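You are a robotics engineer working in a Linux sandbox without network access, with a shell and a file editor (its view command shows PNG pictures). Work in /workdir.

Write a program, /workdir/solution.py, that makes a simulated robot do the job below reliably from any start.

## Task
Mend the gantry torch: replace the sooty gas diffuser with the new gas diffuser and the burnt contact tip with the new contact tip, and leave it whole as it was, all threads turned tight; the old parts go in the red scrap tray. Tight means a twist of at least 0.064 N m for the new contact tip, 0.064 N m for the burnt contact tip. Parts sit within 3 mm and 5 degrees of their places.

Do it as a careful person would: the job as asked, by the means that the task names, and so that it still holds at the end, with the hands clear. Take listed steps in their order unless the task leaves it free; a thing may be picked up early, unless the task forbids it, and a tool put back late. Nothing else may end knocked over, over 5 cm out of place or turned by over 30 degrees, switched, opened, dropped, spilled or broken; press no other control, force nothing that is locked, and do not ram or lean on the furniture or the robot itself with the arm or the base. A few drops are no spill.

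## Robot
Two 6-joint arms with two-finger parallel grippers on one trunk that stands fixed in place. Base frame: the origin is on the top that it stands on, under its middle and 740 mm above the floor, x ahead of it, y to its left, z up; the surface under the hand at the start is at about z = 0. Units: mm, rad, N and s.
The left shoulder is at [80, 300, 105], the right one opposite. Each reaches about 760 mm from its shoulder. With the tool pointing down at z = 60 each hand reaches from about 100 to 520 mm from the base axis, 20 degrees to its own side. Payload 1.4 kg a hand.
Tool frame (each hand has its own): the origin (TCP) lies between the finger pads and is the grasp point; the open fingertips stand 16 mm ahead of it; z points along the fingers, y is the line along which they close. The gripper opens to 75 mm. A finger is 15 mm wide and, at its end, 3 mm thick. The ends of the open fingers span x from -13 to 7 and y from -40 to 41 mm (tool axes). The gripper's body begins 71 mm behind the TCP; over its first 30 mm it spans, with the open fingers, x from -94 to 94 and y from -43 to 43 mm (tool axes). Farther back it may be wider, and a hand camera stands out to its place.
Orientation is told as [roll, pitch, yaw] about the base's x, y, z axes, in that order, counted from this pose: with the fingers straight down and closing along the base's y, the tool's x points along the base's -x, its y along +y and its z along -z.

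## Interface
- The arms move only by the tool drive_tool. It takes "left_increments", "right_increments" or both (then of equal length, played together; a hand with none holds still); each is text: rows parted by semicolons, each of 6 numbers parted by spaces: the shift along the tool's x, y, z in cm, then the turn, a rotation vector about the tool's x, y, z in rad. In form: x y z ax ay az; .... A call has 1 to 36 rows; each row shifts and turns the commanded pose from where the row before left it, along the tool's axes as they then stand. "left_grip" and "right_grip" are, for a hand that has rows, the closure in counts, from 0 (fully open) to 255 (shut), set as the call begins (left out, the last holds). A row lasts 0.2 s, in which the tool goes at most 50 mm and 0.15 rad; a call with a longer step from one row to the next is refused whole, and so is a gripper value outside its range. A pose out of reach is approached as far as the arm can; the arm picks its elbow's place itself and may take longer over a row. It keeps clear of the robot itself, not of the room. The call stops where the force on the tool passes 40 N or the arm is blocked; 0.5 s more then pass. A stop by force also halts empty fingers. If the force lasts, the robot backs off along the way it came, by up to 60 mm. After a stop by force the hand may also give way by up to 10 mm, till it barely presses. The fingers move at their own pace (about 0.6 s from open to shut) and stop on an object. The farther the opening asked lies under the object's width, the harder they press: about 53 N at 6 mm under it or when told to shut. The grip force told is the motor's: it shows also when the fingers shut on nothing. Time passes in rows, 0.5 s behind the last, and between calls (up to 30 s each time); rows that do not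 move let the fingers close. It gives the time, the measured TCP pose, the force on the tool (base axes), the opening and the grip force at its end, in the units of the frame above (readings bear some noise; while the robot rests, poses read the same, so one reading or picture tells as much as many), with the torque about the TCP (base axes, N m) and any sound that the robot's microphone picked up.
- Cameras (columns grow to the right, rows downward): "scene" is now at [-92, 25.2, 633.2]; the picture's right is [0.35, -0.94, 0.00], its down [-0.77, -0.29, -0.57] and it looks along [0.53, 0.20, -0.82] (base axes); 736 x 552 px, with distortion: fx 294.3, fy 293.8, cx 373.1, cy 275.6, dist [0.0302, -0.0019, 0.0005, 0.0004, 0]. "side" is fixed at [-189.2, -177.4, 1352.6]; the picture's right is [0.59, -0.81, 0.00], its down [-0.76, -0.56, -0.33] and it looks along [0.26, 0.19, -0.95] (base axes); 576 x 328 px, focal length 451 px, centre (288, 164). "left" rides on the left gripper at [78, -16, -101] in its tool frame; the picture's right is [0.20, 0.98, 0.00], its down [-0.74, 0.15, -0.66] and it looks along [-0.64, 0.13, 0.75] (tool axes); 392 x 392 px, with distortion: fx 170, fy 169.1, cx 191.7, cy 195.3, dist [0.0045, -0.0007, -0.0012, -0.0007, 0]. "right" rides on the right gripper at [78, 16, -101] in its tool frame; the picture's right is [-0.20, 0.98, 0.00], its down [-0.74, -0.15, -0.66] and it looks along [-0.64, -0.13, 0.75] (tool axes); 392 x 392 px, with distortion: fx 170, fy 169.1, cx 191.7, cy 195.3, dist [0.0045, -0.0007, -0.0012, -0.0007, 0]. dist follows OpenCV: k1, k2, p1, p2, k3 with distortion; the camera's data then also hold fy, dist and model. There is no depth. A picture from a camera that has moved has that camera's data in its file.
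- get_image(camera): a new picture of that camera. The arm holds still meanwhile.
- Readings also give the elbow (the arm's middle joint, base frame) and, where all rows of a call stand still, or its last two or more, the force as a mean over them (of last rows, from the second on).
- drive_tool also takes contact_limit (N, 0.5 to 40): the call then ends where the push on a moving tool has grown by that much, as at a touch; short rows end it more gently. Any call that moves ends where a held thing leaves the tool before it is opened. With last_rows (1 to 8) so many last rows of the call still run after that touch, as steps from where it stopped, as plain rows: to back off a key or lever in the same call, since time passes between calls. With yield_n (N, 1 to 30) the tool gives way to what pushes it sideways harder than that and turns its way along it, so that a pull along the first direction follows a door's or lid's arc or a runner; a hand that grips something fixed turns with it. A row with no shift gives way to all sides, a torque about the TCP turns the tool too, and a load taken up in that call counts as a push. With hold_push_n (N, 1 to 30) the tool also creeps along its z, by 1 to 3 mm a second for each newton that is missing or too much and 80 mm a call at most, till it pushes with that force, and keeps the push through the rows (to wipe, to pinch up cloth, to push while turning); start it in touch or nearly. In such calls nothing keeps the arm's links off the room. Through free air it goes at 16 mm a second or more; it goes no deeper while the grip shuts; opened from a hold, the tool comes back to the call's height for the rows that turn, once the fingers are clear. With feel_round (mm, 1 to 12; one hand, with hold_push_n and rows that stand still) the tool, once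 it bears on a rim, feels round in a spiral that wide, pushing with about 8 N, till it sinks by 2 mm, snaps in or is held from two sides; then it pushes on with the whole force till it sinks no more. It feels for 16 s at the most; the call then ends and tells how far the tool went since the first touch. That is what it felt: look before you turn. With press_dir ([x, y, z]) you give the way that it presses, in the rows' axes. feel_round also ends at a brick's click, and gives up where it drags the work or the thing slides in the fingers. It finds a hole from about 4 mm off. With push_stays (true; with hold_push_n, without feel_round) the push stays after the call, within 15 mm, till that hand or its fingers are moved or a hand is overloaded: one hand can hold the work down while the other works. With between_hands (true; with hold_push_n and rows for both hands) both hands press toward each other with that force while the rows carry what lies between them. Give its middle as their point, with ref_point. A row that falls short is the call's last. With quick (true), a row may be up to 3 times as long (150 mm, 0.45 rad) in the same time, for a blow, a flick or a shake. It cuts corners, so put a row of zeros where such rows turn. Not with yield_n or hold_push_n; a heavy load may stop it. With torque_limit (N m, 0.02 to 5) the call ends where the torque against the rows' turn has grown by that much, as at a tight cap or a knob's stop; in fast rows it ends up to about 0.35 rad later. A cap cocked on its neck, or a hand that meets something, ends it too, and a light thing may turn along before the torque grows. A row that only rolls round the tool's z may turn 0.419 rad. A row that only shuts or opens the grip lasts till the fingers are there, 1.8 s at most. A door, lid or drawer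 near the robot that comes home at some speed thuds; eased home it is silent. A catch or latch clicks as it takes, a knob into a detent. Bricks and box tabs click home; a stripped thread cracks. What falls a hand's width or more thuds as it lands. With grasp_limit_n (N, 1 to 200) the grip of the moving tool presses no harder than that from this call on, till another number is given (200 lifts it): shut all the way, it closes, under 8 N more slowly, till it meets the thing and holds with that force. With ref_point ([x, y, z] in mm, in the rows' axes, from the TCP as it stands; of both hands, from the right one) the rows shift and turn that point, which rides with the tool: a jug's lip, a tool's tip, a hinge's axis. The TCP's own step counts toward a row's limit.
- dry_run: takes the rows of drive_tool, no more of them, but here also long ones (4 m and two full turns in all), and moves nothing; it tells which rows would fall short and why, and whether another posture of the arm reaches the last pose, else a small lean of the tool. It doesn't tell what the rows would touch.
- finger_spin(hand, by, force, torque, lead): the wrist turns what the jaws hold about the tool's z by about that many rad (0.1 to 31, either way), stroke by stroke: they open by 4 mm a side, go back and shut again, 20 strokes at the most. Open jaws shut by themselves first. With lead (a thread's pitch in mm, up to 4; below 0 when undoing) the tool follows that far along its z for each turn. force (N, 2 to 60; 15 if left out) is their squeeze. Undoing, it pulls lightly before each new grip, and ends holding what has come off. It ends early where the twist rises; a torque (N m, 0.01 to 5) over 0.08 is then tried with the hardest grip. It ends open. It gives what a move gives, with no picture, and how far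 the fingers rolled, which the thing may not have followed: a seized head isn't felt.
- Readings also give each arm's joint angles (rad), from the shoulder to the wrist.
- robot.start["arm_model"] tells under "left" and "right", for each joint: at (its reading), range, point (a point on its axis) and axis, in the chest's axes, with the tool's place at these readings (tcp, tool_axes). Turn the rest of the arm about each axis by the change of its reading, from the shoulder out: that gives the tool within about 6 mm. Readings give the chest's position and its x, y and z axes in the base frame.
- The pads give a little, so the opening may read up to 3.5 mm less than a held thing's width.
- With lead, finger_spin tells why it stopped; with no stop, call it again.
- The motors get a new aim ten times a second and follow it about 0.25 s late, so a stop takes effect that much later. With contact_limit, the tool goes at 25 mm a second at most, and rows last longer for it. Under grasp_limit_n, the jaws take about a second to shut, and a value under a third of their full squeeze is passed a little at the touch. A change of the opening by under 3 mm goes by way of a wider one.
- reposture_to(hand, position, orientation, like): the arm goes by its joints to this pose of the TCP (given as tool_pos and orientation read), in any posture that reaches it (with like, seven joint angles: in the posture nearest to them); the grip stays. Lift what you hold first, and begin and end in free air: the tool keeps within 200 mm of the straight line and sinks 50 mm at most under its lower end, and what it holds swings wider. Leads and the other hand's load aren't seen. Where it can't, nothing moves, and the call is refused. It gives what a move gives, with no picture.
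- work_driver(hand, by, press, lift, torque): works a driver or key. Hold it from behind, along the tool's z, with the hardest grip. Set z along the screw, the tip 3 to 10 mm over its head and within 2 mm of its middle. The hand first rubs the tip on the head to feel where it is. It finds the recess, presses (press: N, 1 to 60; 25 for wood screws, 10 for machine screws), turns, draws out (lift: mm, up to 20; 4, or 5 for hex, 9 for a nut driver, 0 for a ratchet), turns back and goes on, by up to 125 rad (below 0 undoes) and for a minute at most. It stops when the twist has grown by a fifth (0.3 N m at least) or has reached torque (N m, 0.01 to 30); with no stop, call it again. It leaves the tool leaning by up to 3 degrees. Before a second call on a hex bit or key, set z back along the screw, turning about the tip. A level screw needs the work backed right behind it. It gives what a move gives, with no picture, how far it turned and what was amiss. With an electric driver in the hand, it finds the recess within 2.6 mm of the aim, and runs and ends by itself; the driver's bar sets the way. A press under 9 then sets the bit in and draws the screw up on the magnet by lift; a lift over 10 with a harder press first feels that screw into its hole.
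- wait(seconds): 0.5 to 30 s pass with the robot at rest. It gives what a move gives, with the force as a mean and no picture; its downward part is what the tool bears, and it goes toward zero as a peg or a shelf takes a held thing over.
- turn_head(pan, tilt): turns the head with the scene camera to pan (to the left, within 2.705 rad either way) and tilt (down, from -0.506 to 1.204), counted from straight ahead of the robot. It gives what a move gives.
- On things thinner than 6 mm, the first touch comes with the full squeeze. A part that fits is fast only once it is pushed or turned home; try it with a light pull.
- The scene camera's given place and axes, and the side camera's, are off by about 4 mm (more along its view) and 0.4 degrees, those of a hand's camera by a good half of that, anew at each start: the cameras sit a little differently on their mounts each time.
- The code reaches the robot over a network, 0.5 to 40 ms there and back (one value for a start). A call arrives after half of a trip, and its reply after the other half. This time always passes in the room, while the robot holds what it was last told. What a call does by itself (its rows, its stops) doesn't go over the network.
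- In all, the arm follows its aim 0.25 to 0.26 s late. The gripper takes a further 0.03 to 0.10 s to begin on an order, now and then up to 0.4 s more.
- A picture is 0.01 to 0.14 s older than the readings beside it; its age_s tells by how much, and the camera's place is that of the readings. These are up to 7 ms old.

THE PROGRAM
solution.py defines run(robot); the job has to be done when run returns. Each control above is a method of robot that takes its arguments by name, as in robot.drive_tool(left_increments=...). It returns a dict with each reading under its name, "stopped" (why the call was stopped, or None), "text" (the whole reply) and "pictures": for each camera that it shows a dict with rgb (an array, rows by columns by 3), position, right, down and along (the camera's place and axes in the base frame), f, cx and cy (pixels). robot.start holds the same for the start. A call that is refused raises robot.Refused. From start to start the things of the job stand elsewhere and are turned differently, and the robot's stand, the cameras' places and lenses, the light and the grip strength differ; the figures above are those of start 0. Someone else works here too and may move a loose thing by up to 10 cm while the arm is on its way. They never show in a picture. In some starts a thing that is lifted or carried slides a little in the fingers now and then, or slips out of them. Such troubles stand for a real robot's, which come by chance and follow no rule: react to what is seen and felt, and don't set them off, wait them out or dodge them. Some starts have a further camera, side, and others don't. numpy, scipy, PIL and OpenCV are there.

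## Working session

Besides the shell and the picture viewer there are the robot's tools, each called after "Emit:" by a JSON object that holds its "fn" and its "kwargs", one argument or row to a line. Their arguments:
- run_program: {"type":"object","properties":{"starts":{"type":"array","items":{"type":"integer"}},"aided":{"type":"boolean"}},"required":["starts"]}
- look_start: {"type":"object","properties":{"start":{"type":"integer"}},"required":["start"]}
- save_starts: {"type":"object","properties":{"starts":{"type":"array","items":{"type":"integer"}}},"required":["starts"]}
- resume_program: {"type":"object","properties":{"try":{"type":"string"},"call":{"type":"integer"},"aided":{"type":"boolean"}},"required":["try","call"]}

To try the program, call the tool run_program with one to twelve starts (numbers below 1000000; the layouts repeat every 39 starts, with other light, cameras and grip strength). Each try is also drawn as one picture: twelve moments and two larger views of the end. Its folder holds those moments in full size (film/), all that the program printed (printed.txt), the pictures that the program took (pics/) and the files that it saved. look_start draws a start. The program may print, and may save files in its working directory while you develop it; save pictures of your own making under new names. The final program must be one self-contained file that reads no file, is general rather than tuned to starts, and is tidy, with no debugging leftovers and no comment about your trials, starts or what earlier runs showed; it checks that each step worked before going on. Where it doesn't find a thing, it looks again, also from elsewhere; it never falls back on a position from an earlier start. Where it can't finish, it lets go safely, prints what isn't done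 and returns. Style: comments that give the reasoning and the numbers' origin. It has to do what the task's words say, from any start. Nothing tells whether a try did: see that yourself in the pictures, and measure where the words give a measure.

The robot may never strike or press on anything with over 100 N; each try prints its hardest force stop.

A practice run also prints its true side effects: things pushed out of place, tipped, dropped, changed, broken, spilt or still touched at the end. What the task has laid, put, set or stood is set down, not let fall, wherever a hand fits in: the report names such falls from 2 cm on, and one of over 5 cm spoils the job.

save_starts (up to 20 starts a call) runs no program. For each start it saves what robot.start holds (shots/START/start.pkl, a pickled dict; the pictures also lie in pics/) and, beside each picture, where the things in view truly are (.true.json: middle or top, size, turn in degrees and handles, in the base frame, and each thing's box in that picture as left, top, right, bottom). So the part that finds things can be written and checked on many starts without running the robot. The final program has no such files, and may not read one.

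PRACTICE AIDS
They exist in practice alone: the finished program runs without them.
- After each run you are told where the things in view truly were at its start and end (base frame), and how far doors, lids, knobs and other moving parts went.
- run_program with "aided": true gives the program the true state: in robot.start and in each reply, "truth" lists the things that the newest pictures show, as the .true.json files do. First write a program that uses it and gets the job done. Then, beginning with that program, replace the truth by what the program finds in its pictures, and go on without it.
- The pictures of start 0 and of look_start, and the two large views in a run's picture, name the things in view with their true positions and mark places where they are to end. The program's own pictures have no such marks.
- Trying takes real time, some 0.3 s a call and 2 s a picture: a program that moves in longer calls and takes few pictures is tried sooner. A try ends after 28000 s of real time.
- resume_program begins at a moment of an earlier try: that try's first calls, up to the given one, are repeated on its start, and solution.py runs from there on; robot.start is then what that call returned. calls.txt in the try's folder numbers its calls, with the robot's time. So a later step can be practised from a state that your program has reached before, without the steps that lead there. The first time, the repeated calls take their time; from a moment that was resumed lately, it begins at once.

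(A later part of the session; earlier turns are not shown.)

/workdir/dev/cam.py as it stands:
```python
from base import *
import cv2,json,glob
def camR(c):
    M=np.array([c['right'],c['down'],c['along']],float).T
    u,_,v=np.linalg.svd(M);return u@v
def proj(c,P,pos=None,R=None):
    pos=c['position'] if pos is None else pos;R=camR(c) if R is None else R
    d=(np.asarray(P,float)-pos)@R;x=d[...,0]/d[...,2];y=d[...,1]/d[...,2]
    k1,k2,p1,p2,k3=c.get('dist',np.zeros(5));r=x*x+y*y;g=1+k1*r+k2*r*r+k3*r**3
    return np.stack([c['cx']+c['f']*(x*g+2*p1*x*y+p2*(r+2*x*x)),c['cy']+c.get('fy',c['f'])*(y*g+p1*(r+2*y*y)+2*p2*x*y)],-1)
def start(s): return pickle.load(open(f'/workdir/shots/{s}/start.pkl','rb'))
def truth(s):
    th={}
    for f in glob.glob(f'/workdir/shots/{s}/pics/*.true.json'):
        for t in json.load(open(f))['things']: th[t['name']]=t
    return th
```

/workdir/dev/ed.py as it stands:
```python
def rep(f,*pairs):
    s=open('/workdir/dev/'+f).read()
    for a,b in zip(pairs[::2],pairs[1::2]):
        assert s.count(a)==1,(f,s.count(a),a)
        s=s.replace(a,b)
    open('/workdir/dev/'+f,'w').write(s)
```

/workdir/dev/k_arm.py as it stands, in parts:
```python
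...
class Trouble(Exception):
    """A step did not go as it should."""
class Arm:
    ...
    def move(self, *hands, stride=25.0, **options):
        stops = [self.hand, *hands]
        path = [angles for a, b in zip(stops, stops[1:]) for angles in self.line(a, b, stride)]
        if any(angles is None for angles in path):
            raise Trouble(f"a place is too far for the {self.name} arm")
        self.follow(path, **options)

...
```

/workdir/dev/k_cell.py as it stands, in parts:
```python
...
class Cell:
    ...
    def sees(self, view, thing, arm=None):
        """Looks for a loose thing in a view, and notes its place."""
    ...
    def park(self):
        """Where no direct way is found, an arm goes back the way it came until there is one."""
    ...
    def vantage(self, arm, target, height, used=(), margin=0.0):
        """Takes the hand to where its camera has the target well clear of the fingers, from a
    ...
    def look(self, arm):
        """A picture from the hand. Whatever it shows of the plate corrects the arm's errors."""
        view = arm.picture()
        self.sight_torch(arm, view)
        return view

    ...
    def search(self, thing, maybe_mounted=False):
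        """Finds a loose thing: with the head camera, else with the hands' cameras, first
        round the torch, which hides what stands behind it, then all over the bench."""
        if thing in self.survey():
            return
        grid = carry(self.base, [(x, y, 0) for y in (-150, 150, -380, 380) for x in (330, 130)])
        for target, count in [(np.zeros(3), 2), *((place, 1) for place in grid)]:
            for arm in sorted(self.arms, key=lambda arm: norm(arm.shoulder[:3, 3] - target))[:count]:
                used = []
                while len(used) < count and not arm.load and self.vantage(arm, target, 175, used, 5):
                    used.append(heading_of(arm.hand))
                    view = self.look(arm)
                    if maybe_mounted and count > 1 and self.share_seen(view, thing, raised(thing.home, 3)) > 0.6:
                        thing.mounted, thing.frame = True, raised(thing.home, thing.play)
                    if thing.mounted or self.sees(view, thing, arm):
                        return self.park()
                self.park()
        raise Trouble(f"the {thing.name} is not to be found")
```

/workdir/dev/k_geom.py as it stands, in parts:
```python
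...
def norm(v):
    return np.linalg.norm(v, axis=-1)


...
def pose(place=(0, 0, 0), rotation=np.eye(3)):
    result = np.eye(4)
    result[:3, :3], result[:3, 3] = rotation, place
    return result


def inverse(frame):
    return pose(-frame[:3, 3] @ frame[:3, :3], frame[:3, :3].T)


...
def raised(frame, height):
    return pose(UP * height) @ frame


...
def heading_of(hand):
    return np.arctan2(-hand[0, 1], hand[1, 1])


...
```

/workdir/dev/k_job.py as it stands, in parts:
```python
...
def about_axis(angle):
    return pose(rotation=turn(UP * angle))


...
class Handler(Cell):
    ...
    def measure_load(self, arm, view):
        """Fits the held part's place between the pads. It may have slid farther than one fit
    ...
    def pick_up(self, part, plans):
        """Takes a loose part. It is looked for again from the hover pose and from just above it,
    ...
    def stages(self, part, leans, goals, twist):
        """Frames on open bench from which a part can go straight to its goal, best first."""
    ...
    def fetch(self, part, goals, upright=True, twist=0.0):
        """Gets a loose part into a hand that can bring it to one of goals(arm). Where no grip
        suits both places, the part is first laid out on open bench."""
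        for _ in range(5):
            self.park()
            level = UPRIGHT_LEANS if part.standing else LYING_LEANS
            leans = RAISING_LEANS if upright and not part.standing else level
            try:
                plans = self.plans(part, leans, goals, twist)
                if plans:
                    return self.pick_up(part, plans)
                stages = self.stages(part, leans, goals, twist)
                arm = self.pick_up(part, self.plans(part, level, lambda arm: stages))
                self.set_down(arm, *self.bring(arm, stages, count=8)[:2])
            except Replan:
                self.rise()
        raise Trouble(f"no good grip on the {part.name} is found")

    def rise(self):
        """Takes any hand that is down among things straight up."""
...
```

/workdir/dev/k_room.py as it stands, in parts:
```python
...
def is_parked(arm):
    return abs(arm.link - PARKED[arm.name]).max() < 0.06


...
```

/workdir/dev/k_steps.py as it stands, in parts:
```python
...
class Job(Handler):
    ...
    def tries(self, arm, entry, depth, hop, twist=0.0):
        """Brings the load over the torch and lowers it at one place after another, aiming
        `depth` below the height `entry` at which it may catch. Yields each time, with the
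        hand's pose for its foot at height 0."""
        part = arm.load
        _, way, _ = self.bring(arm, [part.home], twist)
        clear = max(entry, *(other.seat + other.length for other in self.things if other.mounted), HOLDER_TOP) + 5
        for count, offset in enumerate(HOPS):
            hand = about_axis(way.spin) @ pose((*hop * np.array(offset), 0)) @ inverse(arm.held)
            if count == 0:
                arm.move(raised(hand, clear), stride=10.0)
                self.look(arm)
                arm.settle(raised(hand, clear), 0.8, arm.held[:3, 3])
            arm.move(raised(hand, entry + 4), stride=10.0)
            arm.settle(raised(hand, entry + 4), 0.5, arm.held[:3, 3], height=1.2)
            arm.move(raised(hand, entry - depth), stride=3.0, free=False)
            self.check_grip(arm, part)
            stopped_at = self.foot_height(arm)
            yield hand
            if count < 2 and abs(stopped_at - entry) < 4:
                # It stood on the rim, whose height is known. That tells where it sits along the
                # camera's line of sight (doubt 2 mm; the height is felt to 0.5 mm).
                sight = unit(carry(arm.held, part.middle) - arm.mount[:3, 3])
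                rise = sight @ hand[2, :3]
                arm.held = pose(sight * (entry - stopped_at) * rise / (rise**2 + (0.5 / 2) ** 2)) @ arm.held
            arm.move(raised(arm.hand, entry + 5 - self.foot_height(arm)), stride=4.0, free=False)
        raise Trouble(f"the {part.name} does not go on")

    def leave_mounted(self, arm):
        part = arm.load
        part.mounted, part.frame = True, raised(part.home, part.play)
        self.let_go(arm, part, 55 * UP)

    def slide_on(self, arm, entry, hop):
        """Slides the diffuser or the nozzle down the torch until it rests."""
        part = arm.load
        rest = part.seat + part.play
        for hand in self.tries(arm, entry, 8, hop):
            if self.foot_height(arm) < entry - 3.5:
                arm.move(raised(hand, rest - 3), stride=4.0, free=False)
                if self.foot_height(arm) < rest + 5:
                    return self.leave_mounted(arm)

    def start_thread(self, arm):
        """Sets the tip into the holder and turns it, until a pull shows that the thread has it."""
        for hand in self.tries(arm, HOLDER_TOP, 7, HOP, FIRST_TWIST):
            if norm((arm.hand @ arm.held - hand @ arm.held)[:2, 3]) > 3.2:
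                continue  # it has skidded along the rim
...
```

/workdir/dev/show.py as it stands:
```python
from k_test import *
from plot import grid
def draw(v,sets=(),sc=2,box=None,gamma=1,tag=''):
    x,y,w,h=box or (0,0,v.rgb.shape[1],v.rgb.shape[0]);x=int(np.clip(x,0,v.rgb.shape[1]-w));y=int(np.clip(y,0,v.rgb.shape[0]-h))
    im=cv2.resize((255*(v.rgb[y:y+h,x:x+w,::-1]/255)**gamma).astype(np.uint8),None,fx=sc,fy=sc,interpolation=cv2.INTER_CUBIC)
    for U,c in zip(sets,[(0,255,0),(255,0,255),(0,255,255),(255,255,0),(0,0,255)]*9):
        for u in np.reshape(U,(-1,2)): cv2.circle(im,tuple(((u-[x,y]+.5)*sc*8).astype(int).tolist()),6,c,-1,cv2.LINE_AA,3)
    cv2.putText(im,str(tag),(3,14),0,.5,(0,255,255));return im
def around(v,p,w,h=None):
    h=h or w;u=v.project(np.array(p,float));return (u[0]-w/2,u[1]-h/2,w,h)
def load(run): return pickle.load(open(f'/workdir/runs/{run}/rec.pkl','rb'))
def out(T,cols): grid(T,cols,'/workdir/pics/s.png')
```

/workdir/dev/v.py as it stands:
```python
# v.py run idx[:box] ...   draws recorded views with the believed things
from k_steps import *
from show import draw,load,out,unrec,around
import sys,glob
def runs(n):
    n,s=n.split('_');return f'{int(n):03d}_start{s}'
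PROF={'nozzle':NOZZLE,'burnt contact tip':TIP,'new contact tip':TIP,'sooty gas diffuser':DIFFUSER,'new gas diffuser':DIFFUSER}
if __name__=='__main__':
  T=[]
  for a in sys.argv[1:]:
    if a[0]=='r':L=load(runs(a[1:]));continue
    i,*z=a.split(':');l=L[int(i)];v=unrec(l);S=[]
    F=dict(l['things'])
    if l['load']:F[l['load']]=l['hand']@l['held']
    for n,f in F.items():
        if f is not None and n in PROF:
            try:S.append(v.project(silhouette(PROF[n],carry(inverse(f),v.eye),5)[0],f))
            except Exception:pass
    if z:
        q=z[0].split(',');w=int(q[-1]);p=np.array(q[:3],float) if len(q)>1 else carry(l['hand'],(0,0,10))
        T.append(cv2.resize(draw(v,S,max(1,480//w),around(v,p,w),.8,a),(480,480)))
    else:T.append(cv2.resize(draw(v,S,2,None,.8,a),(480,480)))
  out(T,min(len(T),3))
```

```bash
cd /workdir/dev; cat > e.py <<'EOF'
from ed import rep
rep('k_steps.py','''            hand = about_axis(way.spin) @ pose((*hop * np.array(offset), 0)) @ inverse(arm.held)
            if count == 0:
''','''            if count in (5, 10):  # it may have slid since it was measured
                arm.move(raised(arm.hand, way.hover[2, 3] - arm.hand[2, 3]), stride=10.0)
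                self.measure_load(arm, self.look(arm))
            hand = about_axis(way.spin) @ pose((*hop * np.array(offset), 0)) @ inverse(arm.held)
            if count % 5 == 0:
''','''        rest = part.seat + part.play
        for hand in self.tries(arm, entry, 8, hop):
''','''        rest, jams = part.seat + part.play, 0
        for hand in self.tries(arm, entry, 8, hop):
''','''                    return self.leave_mounted(arm)

    def start_thread''','''                    return self.leave_mounted(arm)
                jams += 1
                if jams == 4:  # it is held aslant, and wants a fresh grip
                    raise Trouble(f"the {part.name} jams on the way down")

    def start_thread''')
rep('k_cell.py','''                    if thing.mounted or self.sees(view, thing, arm):
                        return self.park()
                self.park()
        raise Trouble(f"the {thing.name} is not to be found")''','''                    if thing.mounted or self.sees(view, thing, arm) and self.confirm(thing, used[-1:]):
                        return self.park()
                self.park()
        raise Trouble(f"the {thing.name} is not to be found")

    def confirm(self, thing, used):
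        """A half-hidden part that stands can look like one that lies farther off. So the hands
        look at its place from new headings, until two views agree."""
        for arm in sorted(self.arms, key=lambda arm: (is_parked(arm), norm(arm.shoulder[:3, 3] - thing.centre))):
            for _ in range(2):
                before = thing.centre
                if arm.load or not self.vantage(arm, before * FLAT, 165, used, 5):
                    break
                used = [*used, heading_of(arm.hand)]
                if self.sees(self.look(arm), thing, arm) and norm(thing.centre - before) < 8:
                    return True
            self.park()
        thing.refuted.append(thing.centre)
        thing.frame = None
        return False''')
rep('k_job.py','''                stages = self.stages(part, leans, goals, twist)
                arm = self.pick_up(part, self.plans(part, level, lambda arm: stages))
''','''                stages = self.stages(part, leans, goals, twist)
                plans = self.plans(part, level, lambda arm: stages)
                if not plans:  # perhaps it lies otherwise than it seemed
                    if not self.confirm(part, []):
                        self.search(part)
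                    continue
                arm = self.pick_up(part, plans)
''')
EOF
python3 e.py; cat ../solution.py
```

```text
import sys
sys.path.insert(0,'/workdir/dev')
from wrap import run
```

Emit:
{"fn": "run_program", "kwargs": {
  "starts": [2,3,6,7,9,35],
  "aided": true
}}

```text
start 2: the program ran to its end; ended at 1082 s after 475 calls; force stops 0; side effects: none; picture: runs/027_start2/film.png
truly, at the start (base frame, mm): new gas diffuser middle [110.0, -150.0, 10.0], turned 92.0 degrees; new contact tip middle [316.0, -35.0, 31.0], turned 5.0 degrees; long copper nozzle middle [280.0, -40.0, 103.0], turned -90.0 degrees; scrap top [270.0, 260.0, 4.0], turned -90.0 degrees; red scrap tray middle [270.0, 260.0, 16.0], turned -90.0 degrees; leaflet middle [491.0, 82.0, 133.0], turned -96.0 degrees
truly, at the end (base frame, mm): new gas diffuser middle [280.0, -40.0, 89.0], turned 137.0 degrees; new contact tip middle [280.0, -40.0, 117.0], turned 80.0 degrees; long copper nozzle middle [281.0, -39.0, 103.0], turned -90.0 degrees; sooty gas diffuser middle [275.0, 290.0, 14.0], turned -25.0 degrees; burnt contact tip middle [270.0, 233.0, 27.0], turned 17.0 degrees; scrap top [275.0, 258.0, 4.0], turned -90.0 degrees; red scrap tray middle [275.0, 258.0, 16.0], turned -90.0 degrees; leaflet middle [491.0, 82.0, 133.0], turned -96.0 degrees
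The torch is mended.
calls 475 pics 50 time 1082.4 cpu 76

start 3: the program ran to its end; ended at 838 s after 381 calls; force stops 0; side effects: none; picture: runs/027_start3/film.png
truly, at the start (base frame, mm): new gas diffuser middle [437.0, -233.0, 10.0], turned -138.0 degrees; new contact tip middle [328.0, -123.0, 23.0], turned 144.0 degrees; long copper nozzle middle [280.0, -40.0, 103.0], turned -90.0 degrees; burnt contact tip middle [280.0, -40.0, 117.0], turned -90.0 degrees; scrap top [270.0, 260.0, 4.0], turned -90.0 degrees; red scrap tray middle [270.0, 260.0, 16.0], turned -90.0 degrees; leaflet middle [448.0, 128.0, 133.0], turned -86.0 degrees
truly, at the end (base frame, mm): new gas diffuser middle [437.0, -233.0, 10.0], turned -138.0 degrees; new contact tip middle [328.0, -123.0, 23.0], turned 144.0 degrees; long copper nozzle middle [280.0, -40.0, 103.0], turned -90.0 degrees; burnt contact tip middle [280.0, -40.0, 117.0], turned -90.0 degrees; scrap top [270.0, 260.0, 4.0], turned -90.0 degrees; red scrap tray middle [270.0, 260.0, 16.0], turned -90.0 degrees; leaflet middle [448.0, 128.0, 133.0], turned -86.0 degrees
Trouble in the step 'find the torch, the tray and the new parts': the new gas diffuser is not to be found
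Trouble in the step 'find the torch, the tray and the new parts': the new gas diffuser is not to be found
Trouble in the step 'find the torch, the tray and the new parts': the new gas diffuser is not to be found
Trouble in the step 'find the torch, the tray and the new parts': the new gas diffuser is not to be found
Trouble in the step 'find the torch, the tray and the new parts': the new gas diffuser is not to be found
Trouble in the step 'find the torch, the tray and the new parts': the new gas diffuser is not to be found
Not done: find the torch, the tray and the new parts; take the nozzle off; put the burnt contact tip in the scrap tray; put the sooty gas diffuser in the scrap tray; fit the new gas diffuser; screw the new contact tip in tight; put the nozzle back on; take the hands clear
calls 381 pics 85 time 837.8 cpu 113

start 6: the program ran to its end; ended at 1037 s after 460 calls; force stops 0; side effects: none; picture: runs/027_start6/film.png
truly, at the start (base frame, mm): new gas diffuser middle [153.0, -72.0, 10.0], turned -24.0 degrees; new contact tip middle [283.0, -249.0, 23.0], turned -56.0 degrees; long copper nozzle middle [280.0, -140.0, 103.0], turned -90.0 degrees; scrap top [270.0, 160.0, 4.0], turned -90.0 degrees; red scrap tray middle [270.0, 160.0, 16.0], turned -90.0 degrees; leaflet middle [512.0, 4.0, 133.0], turned -105.0 degrees
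truly, at the end (base frame, mm): new gas diffuser middle [280.0, -140.0, 89.0], turned -56.0 degrees; new contact tip middle [280.0, -140.0, 117.0], turned -23.0 degrees; long copper nozzle middle [281.0, -139.0, 104.0], turned -87.0 degrees; sooty gas diffuser middle [271.0, 160.0, 14.0], turned -43.0 degrees; burnt contact tip middle [269.0, 127.0, 27.0], turned 0.0 degrees; scrap top [270.0, 160.0, 4.0], turned -90.0 degrees; red scrap tray middle [270.0, 160.0, 16.0], turned -90.0 degrees
The torch is mended.
calls 460 pics 46 time 1036.9 cpu 80

start 7: the program ran to its end; ended at 1002 s after 451 calls; force stops 0; side effects: none; picture: runs/027_start7/film.png
truly, at the start (base frame, mm): new gas diffuser middle [307.0, -144.0, 10.0], turned 17.0 degrees; new contact tip middle [205.0, -191.0, 23.0], turned -125.0 degrees; long copper nozzle middle [280.0, -40.0, 103.0], turned -90.0 degrees; burnt contact tip middle [280.0, -40.0, 117.0], turned -90.0 degrees; scrap top [270.0, 260.0, 4.0], turned -90.0 degrees; red scrap tray middle [270.0, 260.0, 16.0], turned -90.0 degrees; leaflet middle [515.0, -33.0, 133.0], turned -89.0 degrees
truly, at the end (base frame, mm): new gas diffuser middle [280.0, -40.0, 89.0], turned 30.0 degrees; new contact tip middle [280.0, -40.0, 117.0], turned -95.0 degrees; long copper nozzle middle [280.0, -40.0, 103.0], turned -90.0 degrees; sooty gas diffuser middle [274.0, 291.0, 14.0], turned -75.0 degrees; burnt contact tip middle [272.0, 232.0, 27.0], turned 30.0 degrees; scrap top [273.0, 259.0, 4.0], turned -90.0 degrees; red scrap tray middle [273.0, 259.0, 16.0], turned -90.0 degrees
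The torch is mended.
calls 451 pics 45 time 1001.9 cpu 68

start 9: the program ran to its end; ended at 987 s after 435 calls; force stops 0; side effects: none; picture: runs/027_start9/film.png
truly, at the start (base frame, mm): new gas diffuser middle [112.0, -119.0, 10.0], turned -53.0 degrees; new contact tip middle [290.0, -189.0, 23.0], turned -83.0 degrees; long copper nozzle middle [280.0, -40.0, 103.0], turned -90.0 degrees; burnt contact tip middle [280.0, -40.0, 117.0], turned -90.0 degrees; scrap top [270.0, 260.0, 4.0], turned -90.0 degrees; red scrap tray middle [270.0, 260.0, 16.0], turned -90.0 degrees; leaflet middle [512.0, 71.0, 133.0], turned -75.0 degrees
truly, at the end (base frame, mm): new gas diffuser middle [280.0, -40.0, 89.0], turned -24.0 degrees; new contact tip middle [280.0, -40.0, 117.0], turned -92.0 degrees; long copper nozzle middle [280.0, -40.0, 103.0], turned -91.0 degrees; sooty gas diffuser middle [273.0, 290.0, 14.0], turned -89.0 degrees; burnt contact tip middle [271.0, 231.0, 27.0], turned -89.0 degrees; scrap top [272.0, 260.0, 4.0], turned -90.0 degrees; red scrap tray middle [272.0, 260.0, 16.0], turned -90.0 degrees
The torch is mended.
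calls 435 pics 44 time 987.4 cpu 66

start 35: the program ran to its end; ended at 1781 s after 630 calls; force stops 0; side effects: none; picture: runs/027_start35/film.png
truly, at the start (base frame, mm): new gas diffuser middle [293.0, -234.0, 10.0], turned -131.0 degrees; new contact tip middle [261.0, -144.0, 31.0], turned -171.0 degrees; long copper nozzle middle [280.0, -140.0, 103.0], turned -90.0 degrees; scrap top [270.0, 160.0, 4.0], turned -90.0 degrees; red scrap tray middle [270.0, 160.0, 16.0], turned -90.0 degrees; leaflet middle [515.0, -10.0, 133.0], turned -81.0 degrees
truly, at the end (base frame, mm): new gas diffuser middle [280.0, -140.0, 89.0], turned -115.0 degrees; new contact tip middle [261.0, -144.0, 31.0], turned -171.0 degrees; long copper nozzle middle [155.0, 0.0, 38.0], turned -90.0 degrees; sooty gas diffuser middle [269.0, 159.0, 14.0], turned -60.0 degrees; burnt contact tip middle [268.0, 127.0, 27.0], turned -1.0 degrees; scrap top [270.0, 160.0, 4.0], turned -90.0 degrees; red scrap tray middle [270.0, 160.0, 16.0], turned -90.0 degrees
Trouble in the step 'screw the new contact tip in tight': no good grip on the new contact tip is found
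Trouble in the step 'screw the new contact tip in tight': no good grip on the new contact tip is found
Trouble in the step 'screw the new contact tip in tight': no good grip on the new contact tip is found
Trouble in the step 'screw the new contact tip in tight': no good grip on the new contact tip is found
Trouble in the step 'screw the new contact tip in tight': no good grip on the new contact tip is found
Trouble in the step 'screw the new contact tip in tight': the new contact tip is not to be found
Not done: screw the new contact tip in tight; put the nozzle back on; take the hands clear
calls 630 pics 131 time 1781.0 cpu 452
```

```bash
cd /workdir/dev; ./lg 27 3 prepare 50; echo; ./lg 27 35 prepare 22; ./lg 27 35 fit_tip 22; python3 v.py r27_3 0 0:157,-193,10,60 r27_35 0 0:-19,-4,31,60
```

```text
 0 0 prepare ========
 8 13 sees new contact tip [ 48.9 -82.9 22.5] up fit0.90 err [ 0.9 0.1 -0.5]
 8 13 sees new gas diffuser NO (true [ 157. -193. 10.])
 8 13 survey #0
 11 23 sight_torch #1 True r [-49.2 -32.4 213.4] h57 l0.32 o75.3 sd0.8
 14 29 sight_torch #2 True r [-67.6 36.5 174.1] h15 l0.32 o75.3 sd0.4
 18 42 sight_torch #3 True r [ -4.3 55. 149.6] h119 l0.44 o75.3 sd0.5
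 24 60 sight_torch #4 True l [-58.4 123.5 214.2] h-48 l0.32 o75.1 sd0.7
 27 67 sight_torch #5 True l [ 16.9 123.7 177.7] h-104 l0.32 o75.1 sd0.3
 31 77 sight_torch #6 True l [-51.2 54.9 149.5] h0 l0.31 o75.1 sd0.3
 31 77 search new gas diffuser
 34 85 sees new contact tip [ 49. -83. 22.5] up fit0.98 err [ 1. 0. -0.5]
 34 85 sees new gas diffuser NO (true [ 157. -193. 10.])
 34 85 survey #7
 37 94 sight_torch #8 True r [-52.3 -45.6 175.4] h45 l0.32 o75.3 sd0.4
 37 94 sees new gas diffuser NO (true [ 157. -193. 10.])
 40 100 sight_torch #9 True r [ 1.8 -71.6 175.4] h89 l0.32 o75.3 sd0.4
 40 100 sees new gas diffuser NO (true [ 157. -193. 10.])
 45 114 sight_torch #10 True l [-35.9 59. 174.1] h-59 l0.32 o75.1 sd0.3
 45 114 sees new gas diffuser NO (true [ 157. -193. 10.])
 48 120 sight_torch #11 True l [-66.5 17.7 176.1] h-15 l0.32 o75.1 sd0.3
 48 120 sees new gas diffuser NO (true [ 157. -193. 10.])
 53 134 sight_torch #12 True r [ -13. -138.3 174.3] h30 l0.31 o75.3 sd0.4
 53 134 sees new gas diffuser NO (true [ 157. -193. 10.])
 58 148 sight_torch #13 True r [-146.3 -96.8 174.4] h60 l0.31 o75.3 sd0.5
 58 148 sees new gas diffuser NO (true [ 157. -193. 10.])
 63 162 sight_torch #14 True l [-15.5 227.9 174. ] h-29 l0.31 o75.1 sd0.3
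 63 162 sees new gas diffuser NO (true [ 157. -193. 10.])
 68 176 sight_torch #15 True l [-149.3 183.8 175.3] h-60 l0.33 o75.1 sd0.5
 68 176 sees new gas diffuser NO (true [ 157. -193. 10.])
 73 187 sight_torch #16 False r [ -18.8 -315.8 175.8] h-14 l0.32 o75.3 sd2.0
 73 187 sees new gas diffuser NO (true [ 157. -193. 10.])
 78 194 sight_torch #17 False r [-135.5 -353.9 139.6] h-45 l0.32 o75.3 sd2.8
 78 194 sees new gas diffuser NO (true [ 157. -193. 10.])
 83 200 sight_torch #18 False l [-23.1 406.6 174.5] h14 l0.32 o75.1 sd2.1
 83 200 sees new gas diffuser NO (true [ 157. -193. 10.])
 88 207 sight_torch #19 False l [-159.8 418.5 140.3] h60 l0.32 o75.1 sd3.1
 88 207 sees new gas diffuser NO (true [ 157. -193. 10.])
 90 210 TROUBLE the new gas diffuser is not to be found
 90 210 recover ========
 91 212 prepare ========
 91 212 search new gas diffuser
 92 212 sees new contact tip [ 48.7 -83. 22.5] up fit0.97 err [ 0.7 -0. -0.5]
 92 212 sees new gas diffuser NO (true [ 157. -193. 10.])
 92 212 survey #20
 95 221 sight_torch #21 True r [-47. -48.5 175.8] h44 l0.32 o75.3 sd0.3
 95 221 sees new gas diffuser NO (true [ 157. -193. 10.])
 98 227 sight_torch #22 True r [ 2.7 -72. 176.8] h89 l0.33 o75.3 sd0.3
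 98 227 sees new gas diffuser NO (true [ 157. -193. 10.])
 103 241 sight_torch #23 True l [-36.7 56.7 176.1] h-59 l0.33 o75.1 sd0.2

 0 0 prepare ========
 8 14 sees new contact tip NO (true [-19. -4. 31.])
 8 14 sees new gas diffuser [ 13.9 -94.4 10. ] up fit0.95 err [ 0.9 -0.4 0. ]
 8 14 survey #0
 11 23 sight_torch #1 True r [-39.6 22.5 214.2] h46 l0.34 o74.6 sd0.7
 14 30 sight_torch #2 True r [-69.2 56.9 174.8] h0 l0.31 o74.6 sd0.4
 18 42 sight_torch #3 True r [ -1.6 37.8 152. ] h104 l0.31 o74.6 sd0.3
 23 57 sight_torch #4 True l [-79.1 164.8 212.6] h-60 l0.46 o75.1 sd0.7
 26 63 sight_torch #5 True l [-97.3 82.4 176.3] h-15 l0.44 o75.1 sd0.4
 29 72 sight_torch #6 True l [ 13.3 105.7 153.8] h-104 l0.32 o75.1 sd0.3
 29 72 search new contact tip
 32 80 sees new contact tip NO (true [-19. -4. 31.])
 32 80 sees new gas diffuser [ 13.8 -94.6 10. ] up fit1.03 err [ 0.8 -0.6 0. ]
 32 80 survey #7
 35 88 sight_torch #8 True r [-60.6 -34.9 177.6] h30 l0.33 o74.6 sd0.4
 35 88 sees new contact tip NO (true [-19. -4. 31.])
 38 95 sight_torch #9 True r [ 0.6 9.6 173.6] h89 l0.32 o74.6 sd0.3
 38 95 sees new contact tip NO (true [-19. -4. 31.])
 43 109 sight_torch #10 True l [-51.2 87.1 172.8] h-59 l0.45 o75.1 sd0.3
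 43 109 sees new contact tip [ -8.9 -19.9 13.5] lying119 fit0.78 err [ 10.1 -15.9 -17.5]
 46 114 sight_torch #11 True l [ 15.7 68.2 166.2] h-105 l0.46 o75.1 sd0.3
 46 114 sees new contact tip [-18.7 -4.8 30.5] up fit0.80 err [ 0.3 -0.8 -0.5]
 250 586 fit_tip ========
 253 592 sees new contact tip NO (true [-19. -4. 31.])
 253 592 sees nozzle [-125.1 139.4 38. ] up fit1.00 err [-0.1 -0.6 0. ]
 253 592 survey #36
 256 610 sight_torch #37 True r [-77.2 -31.5 165.2] h30 l0.32 o33.3 sd0.3
 256 610 sees new contact tip NO (true [-19. -4. 31.])
 259 616 sight_torch #38 True r [-17.3 -22.5 165.7] h89 l0.32 o33.3 sd0.2
 259 616 sees new contact tip [-17.8 -2.1 30.5] up fit0.83 err [ 1.2 1.9 -0.5]
 264 638 sight_torch #39 True r [-73.1 -33.5 164.8] h29 l0.32 o33.3 sd0.3
 264 638 sees new contact tip NO (true [-19. -4. 31.])
 267 645 sight_torch #40 True r [-17.6 -23.5 163.9] h89 l0.31 o33.3 sd0.2
 267 645 sees new contact tip [-17.5 -1.8 30.5] up fit0.84 err [ 1.5 2.2 -0.5]
 272 667 sight_torch #41 True r [-74.1 -31.5 166.4] h30 l0.32 o33.3 sd0.3
 272 667 sees new contact tip NO (true [-19. -4. 31.])
 275 674 sight_torch #42 True r [-18.5 -23.7 165.3] h89 l0.31 o33.3 sd0.2
 275 674 sees new contact tip [-17.5 -2.1 30.5] up fit0.87 err [ 1.5 1.9 -0.5]
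 280 695 sight_torch #43 True r [-75.2 -32.8 166.4] h30 l0.32 o33.3 sd0.3
 280 695 sees new contact tip NO (true [-19. -4. 31.])
 283 702 sight_torch #44 True r [-17.5 -23.8 164. ] h89 l0.31 o33.3 sd0.2
 283 702 sees new contact tip [-17.2 -1.9 30.5] up fit0.85 err [ 1.8 2.1 -0.5]
 288 724 sight_torch #45 True r [-75.8 -30.2 165.4] h30 l0.32 o33.3 sd0.2
 288 724 sees new contact tip NO (true [-19. -4. 31.])
```

View /workdir/pics/s.png

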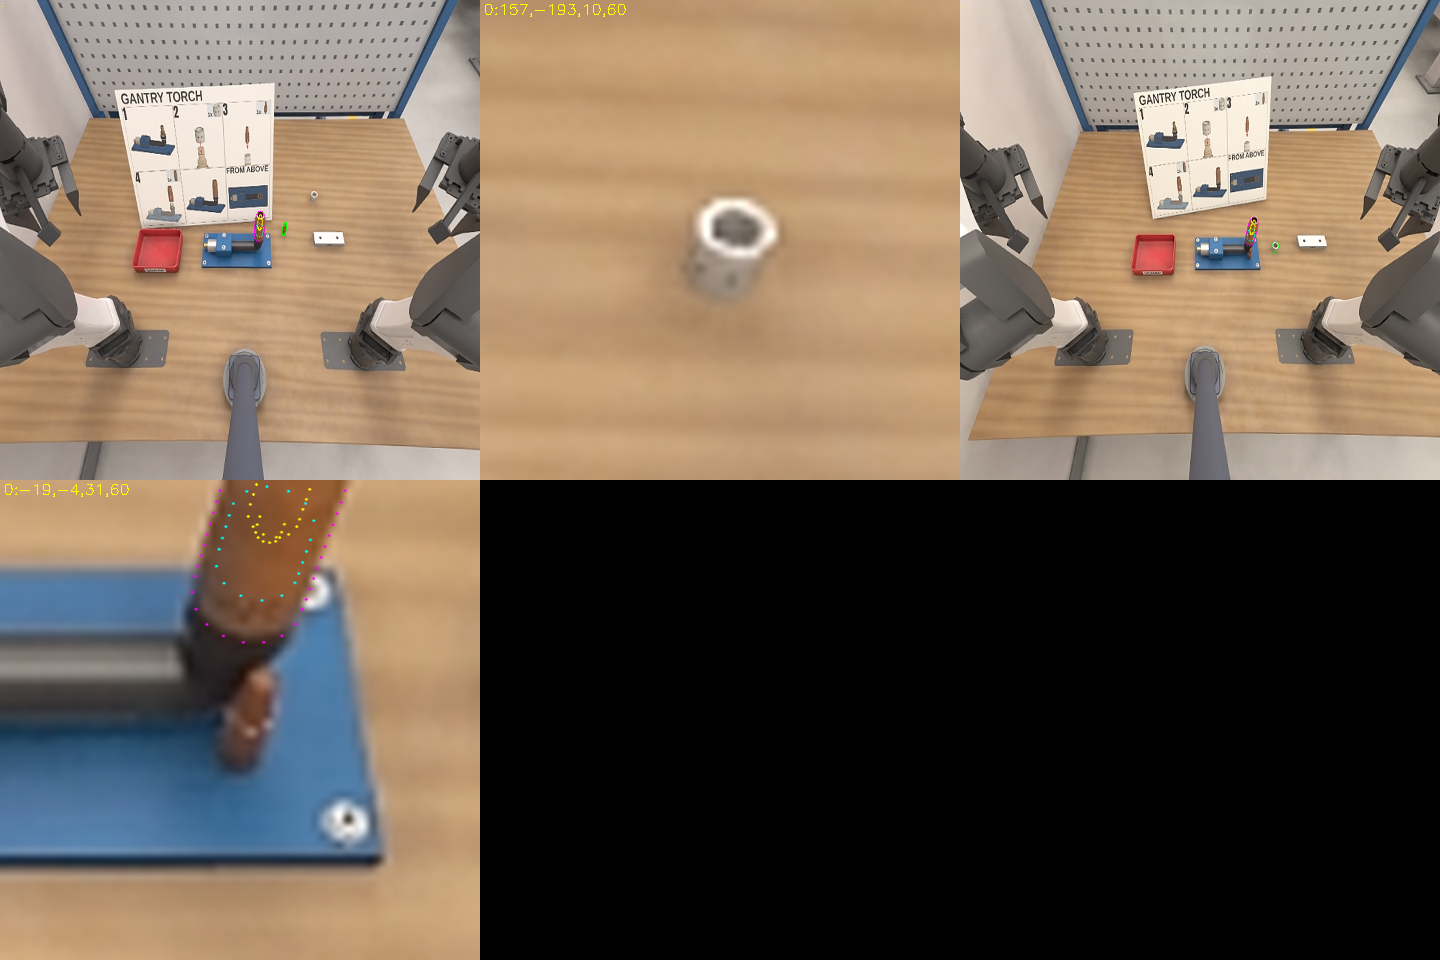

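```bash
cd /workdir/dev; cat t7.py; OMP_NUM_THREADS=1 python3 t10.py "new gas" 27_3:0,12 2>&1 | head -12
```

```text
# offline planning on all layouts, from the true places
from k_steps import *
from cam import start,truth
import sys,time
np.set_printoptions(precision=1,suppress=True,linewidth=170)
def make(s):
    class R:start=start(s)
    t=truth(s);j=Job(R);N=np.array(t['long copper nozzle']['centre'])*FLAT;j.base=pose(-N);j.fixtures=TORCH+robot_solids(j.base)
    for a in j.arms:a.shoulder=j.base@a.shoulder_in_base;a.link=PARKED[a.name].copy();a.errors*=0
    L=t['leaflet'];r=turn(UP*np.radians(L['yaw']+90));f=pose(np.array(L['centre'])*FLAT-N-96.5*r[:,0],r@turn(LEFTWARD*.35))
    j.leaflet=[Solid(f@pose(80*AHEAD),-10,288,(80,210),6)];j.tray.frame=pose((-10,300,0));j.rack.frame=pose((30,-220,0))
    for p,n in((j.new_tip,'new contact tip'),(j.new_diffuser,'new gas diffuser')):
        c=np.array(t[n]['centre'])-N
        if t[n]['tilt']:
            d={1:-10,4:214,8:-7}[s];p.frame=spun(p.postures[1],np.zeros(3),np.radians(d));p.frame[:2,3]+=(c-p.centre)[:2]
        else:p.frame=pose(c*FLAT+UP*(8 if c[2]>25 else 0))
    v=View(R.start['pictures']['scene'],j.base@given_pose(R.start['pictures']['scene']));v.rgb[:]=(170,132,98);j.overview=v
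    return j
def d(pl):
    if not pl:return 'NONE'
    p=pl[0];ax=p.held[:3,2];return '%s%d/%.2f/%d%s'%(p.arm.name[0],np.degrees(p.way.spin),np.arctan2(-ax[0],-ax[2]),p.cost,'x%d'%len(p.arc) if len(p.arc) else '')
if __name__=='__main__':
  for s in map(int,sys.argv[1:]):
    t0=time.time();j=make(s);o=[]
    p=j.nozzle;pl=j.plans(p,UPRIGHT_LEANS[:4],lambda a:j.spots_for(a,p,[pose()]));o.append(d(pl));p.frame=next(j.spots_for(pl[0].arm,p,[pose()]));p.mounted=False;o.append(p.frame[:2,3].astype(int))
    p=j.old_tip;o.append(d(j.turning_plans(p,1,lambda a:j.tray_spots(p,[pose()]))));p.frame=None;p.mounted=False
    p=j.old_diffuser;o.append(d(j.plans(p,UPRIGHT_LEANS[:4],lambda a:j.tray_spots(p,[pose()]))));p.frame=None;p.mounted=False
    for p,tw in((j.new_diffuser,0),(j.new_tip,FIRST_TWIST),(j.nozzle,0)):
        g=lambda a:[p.home];le=UPRIGHT_LEANS if p.standing else RAISING_LEANS;pl=j.plans(p,le,g,tw);o.append('|'+d(pl))
        if not pl:
            st=j.stages(p,le,g,tw);o.append('stage%d '%len(st)+d(j.plans(p,UPRIGHT_LEANS if p.standing else LYING_LEANS,lambda a:st)))
        p.frame=raised(p.home,p.play);p.mounted=True
        if p is j.new_tip:o.append(d(j.turning_plans(p,-1)))
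    o.append(d(j.plans(p,(.15,.28,.42),lambda a:[p.home])))
    print(s,*o,'%ds'%(time.time()-t0),flush=True)
27_3 #0 head NO
27_3 #7 head NO
27_3 good 0 [0. 0.]
```

View /workdir/pics/s.png

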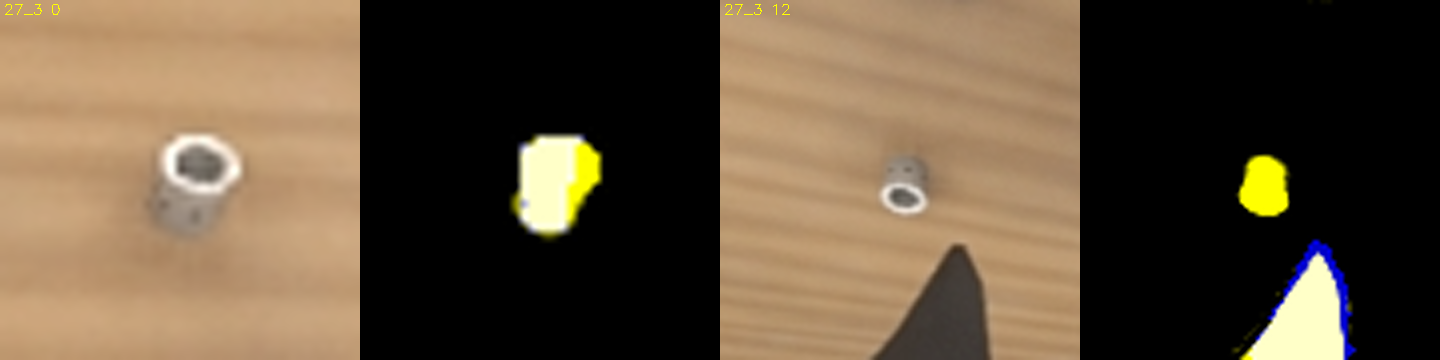

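```bash
cd /workdir/dev; OMP_NUM_THREADS=1 python3 t10.py "new contact" 27_35:8,9,37,38,10,11 -v 2>&1 | head -20
```

```text
27_35 #0 head NO
27_35 #2 right NO
27_35 #3 right NO
27_35 #5 left NO
27_35 #6 left lying80 fit0.77 err[ -3.7 -21.5 -17.5] votes 0.77/0.77/up0.68
27_35 #7 head NO
27_35 #8 right NO
27_35 #9 right NO
27_35 #10 left up fit0.78 err[ 1.2 -0.1 -0.5] votes 1.03/0.94/up1.03
27_35 #11 left up fit0.80 err[ 0.3 -0.8 -0.5] votes 1.20/1.12/up1.20
27_35 #12 left NO
27_35 #13 right NO
27_35 #14 right up fit0.87 err[ 1.4  1.9 -0.5] votes 1.36/1.21/up1.36
27_35 #16 right NO
27_35 #17 right NO
27_35 #20 right up fit0.74 err[ 3.3 -1.2 -0.5] votes 1.28/0.91/up1.28
27_35 #21 right up fit0.82 err[ 2.  -1.1 -0.5] votes 1.34/1.01/up1.34
27_35 #22 right up fit0.83 err[ 1.8 -0.7 -0.5] votes 1.38/1.14/up1.38
27_35 #23 right up fit0.84 err[ 1.9 -0.8 -0.5] votes 1.41/1.22/up1.41
27_35 #27 right NO
```

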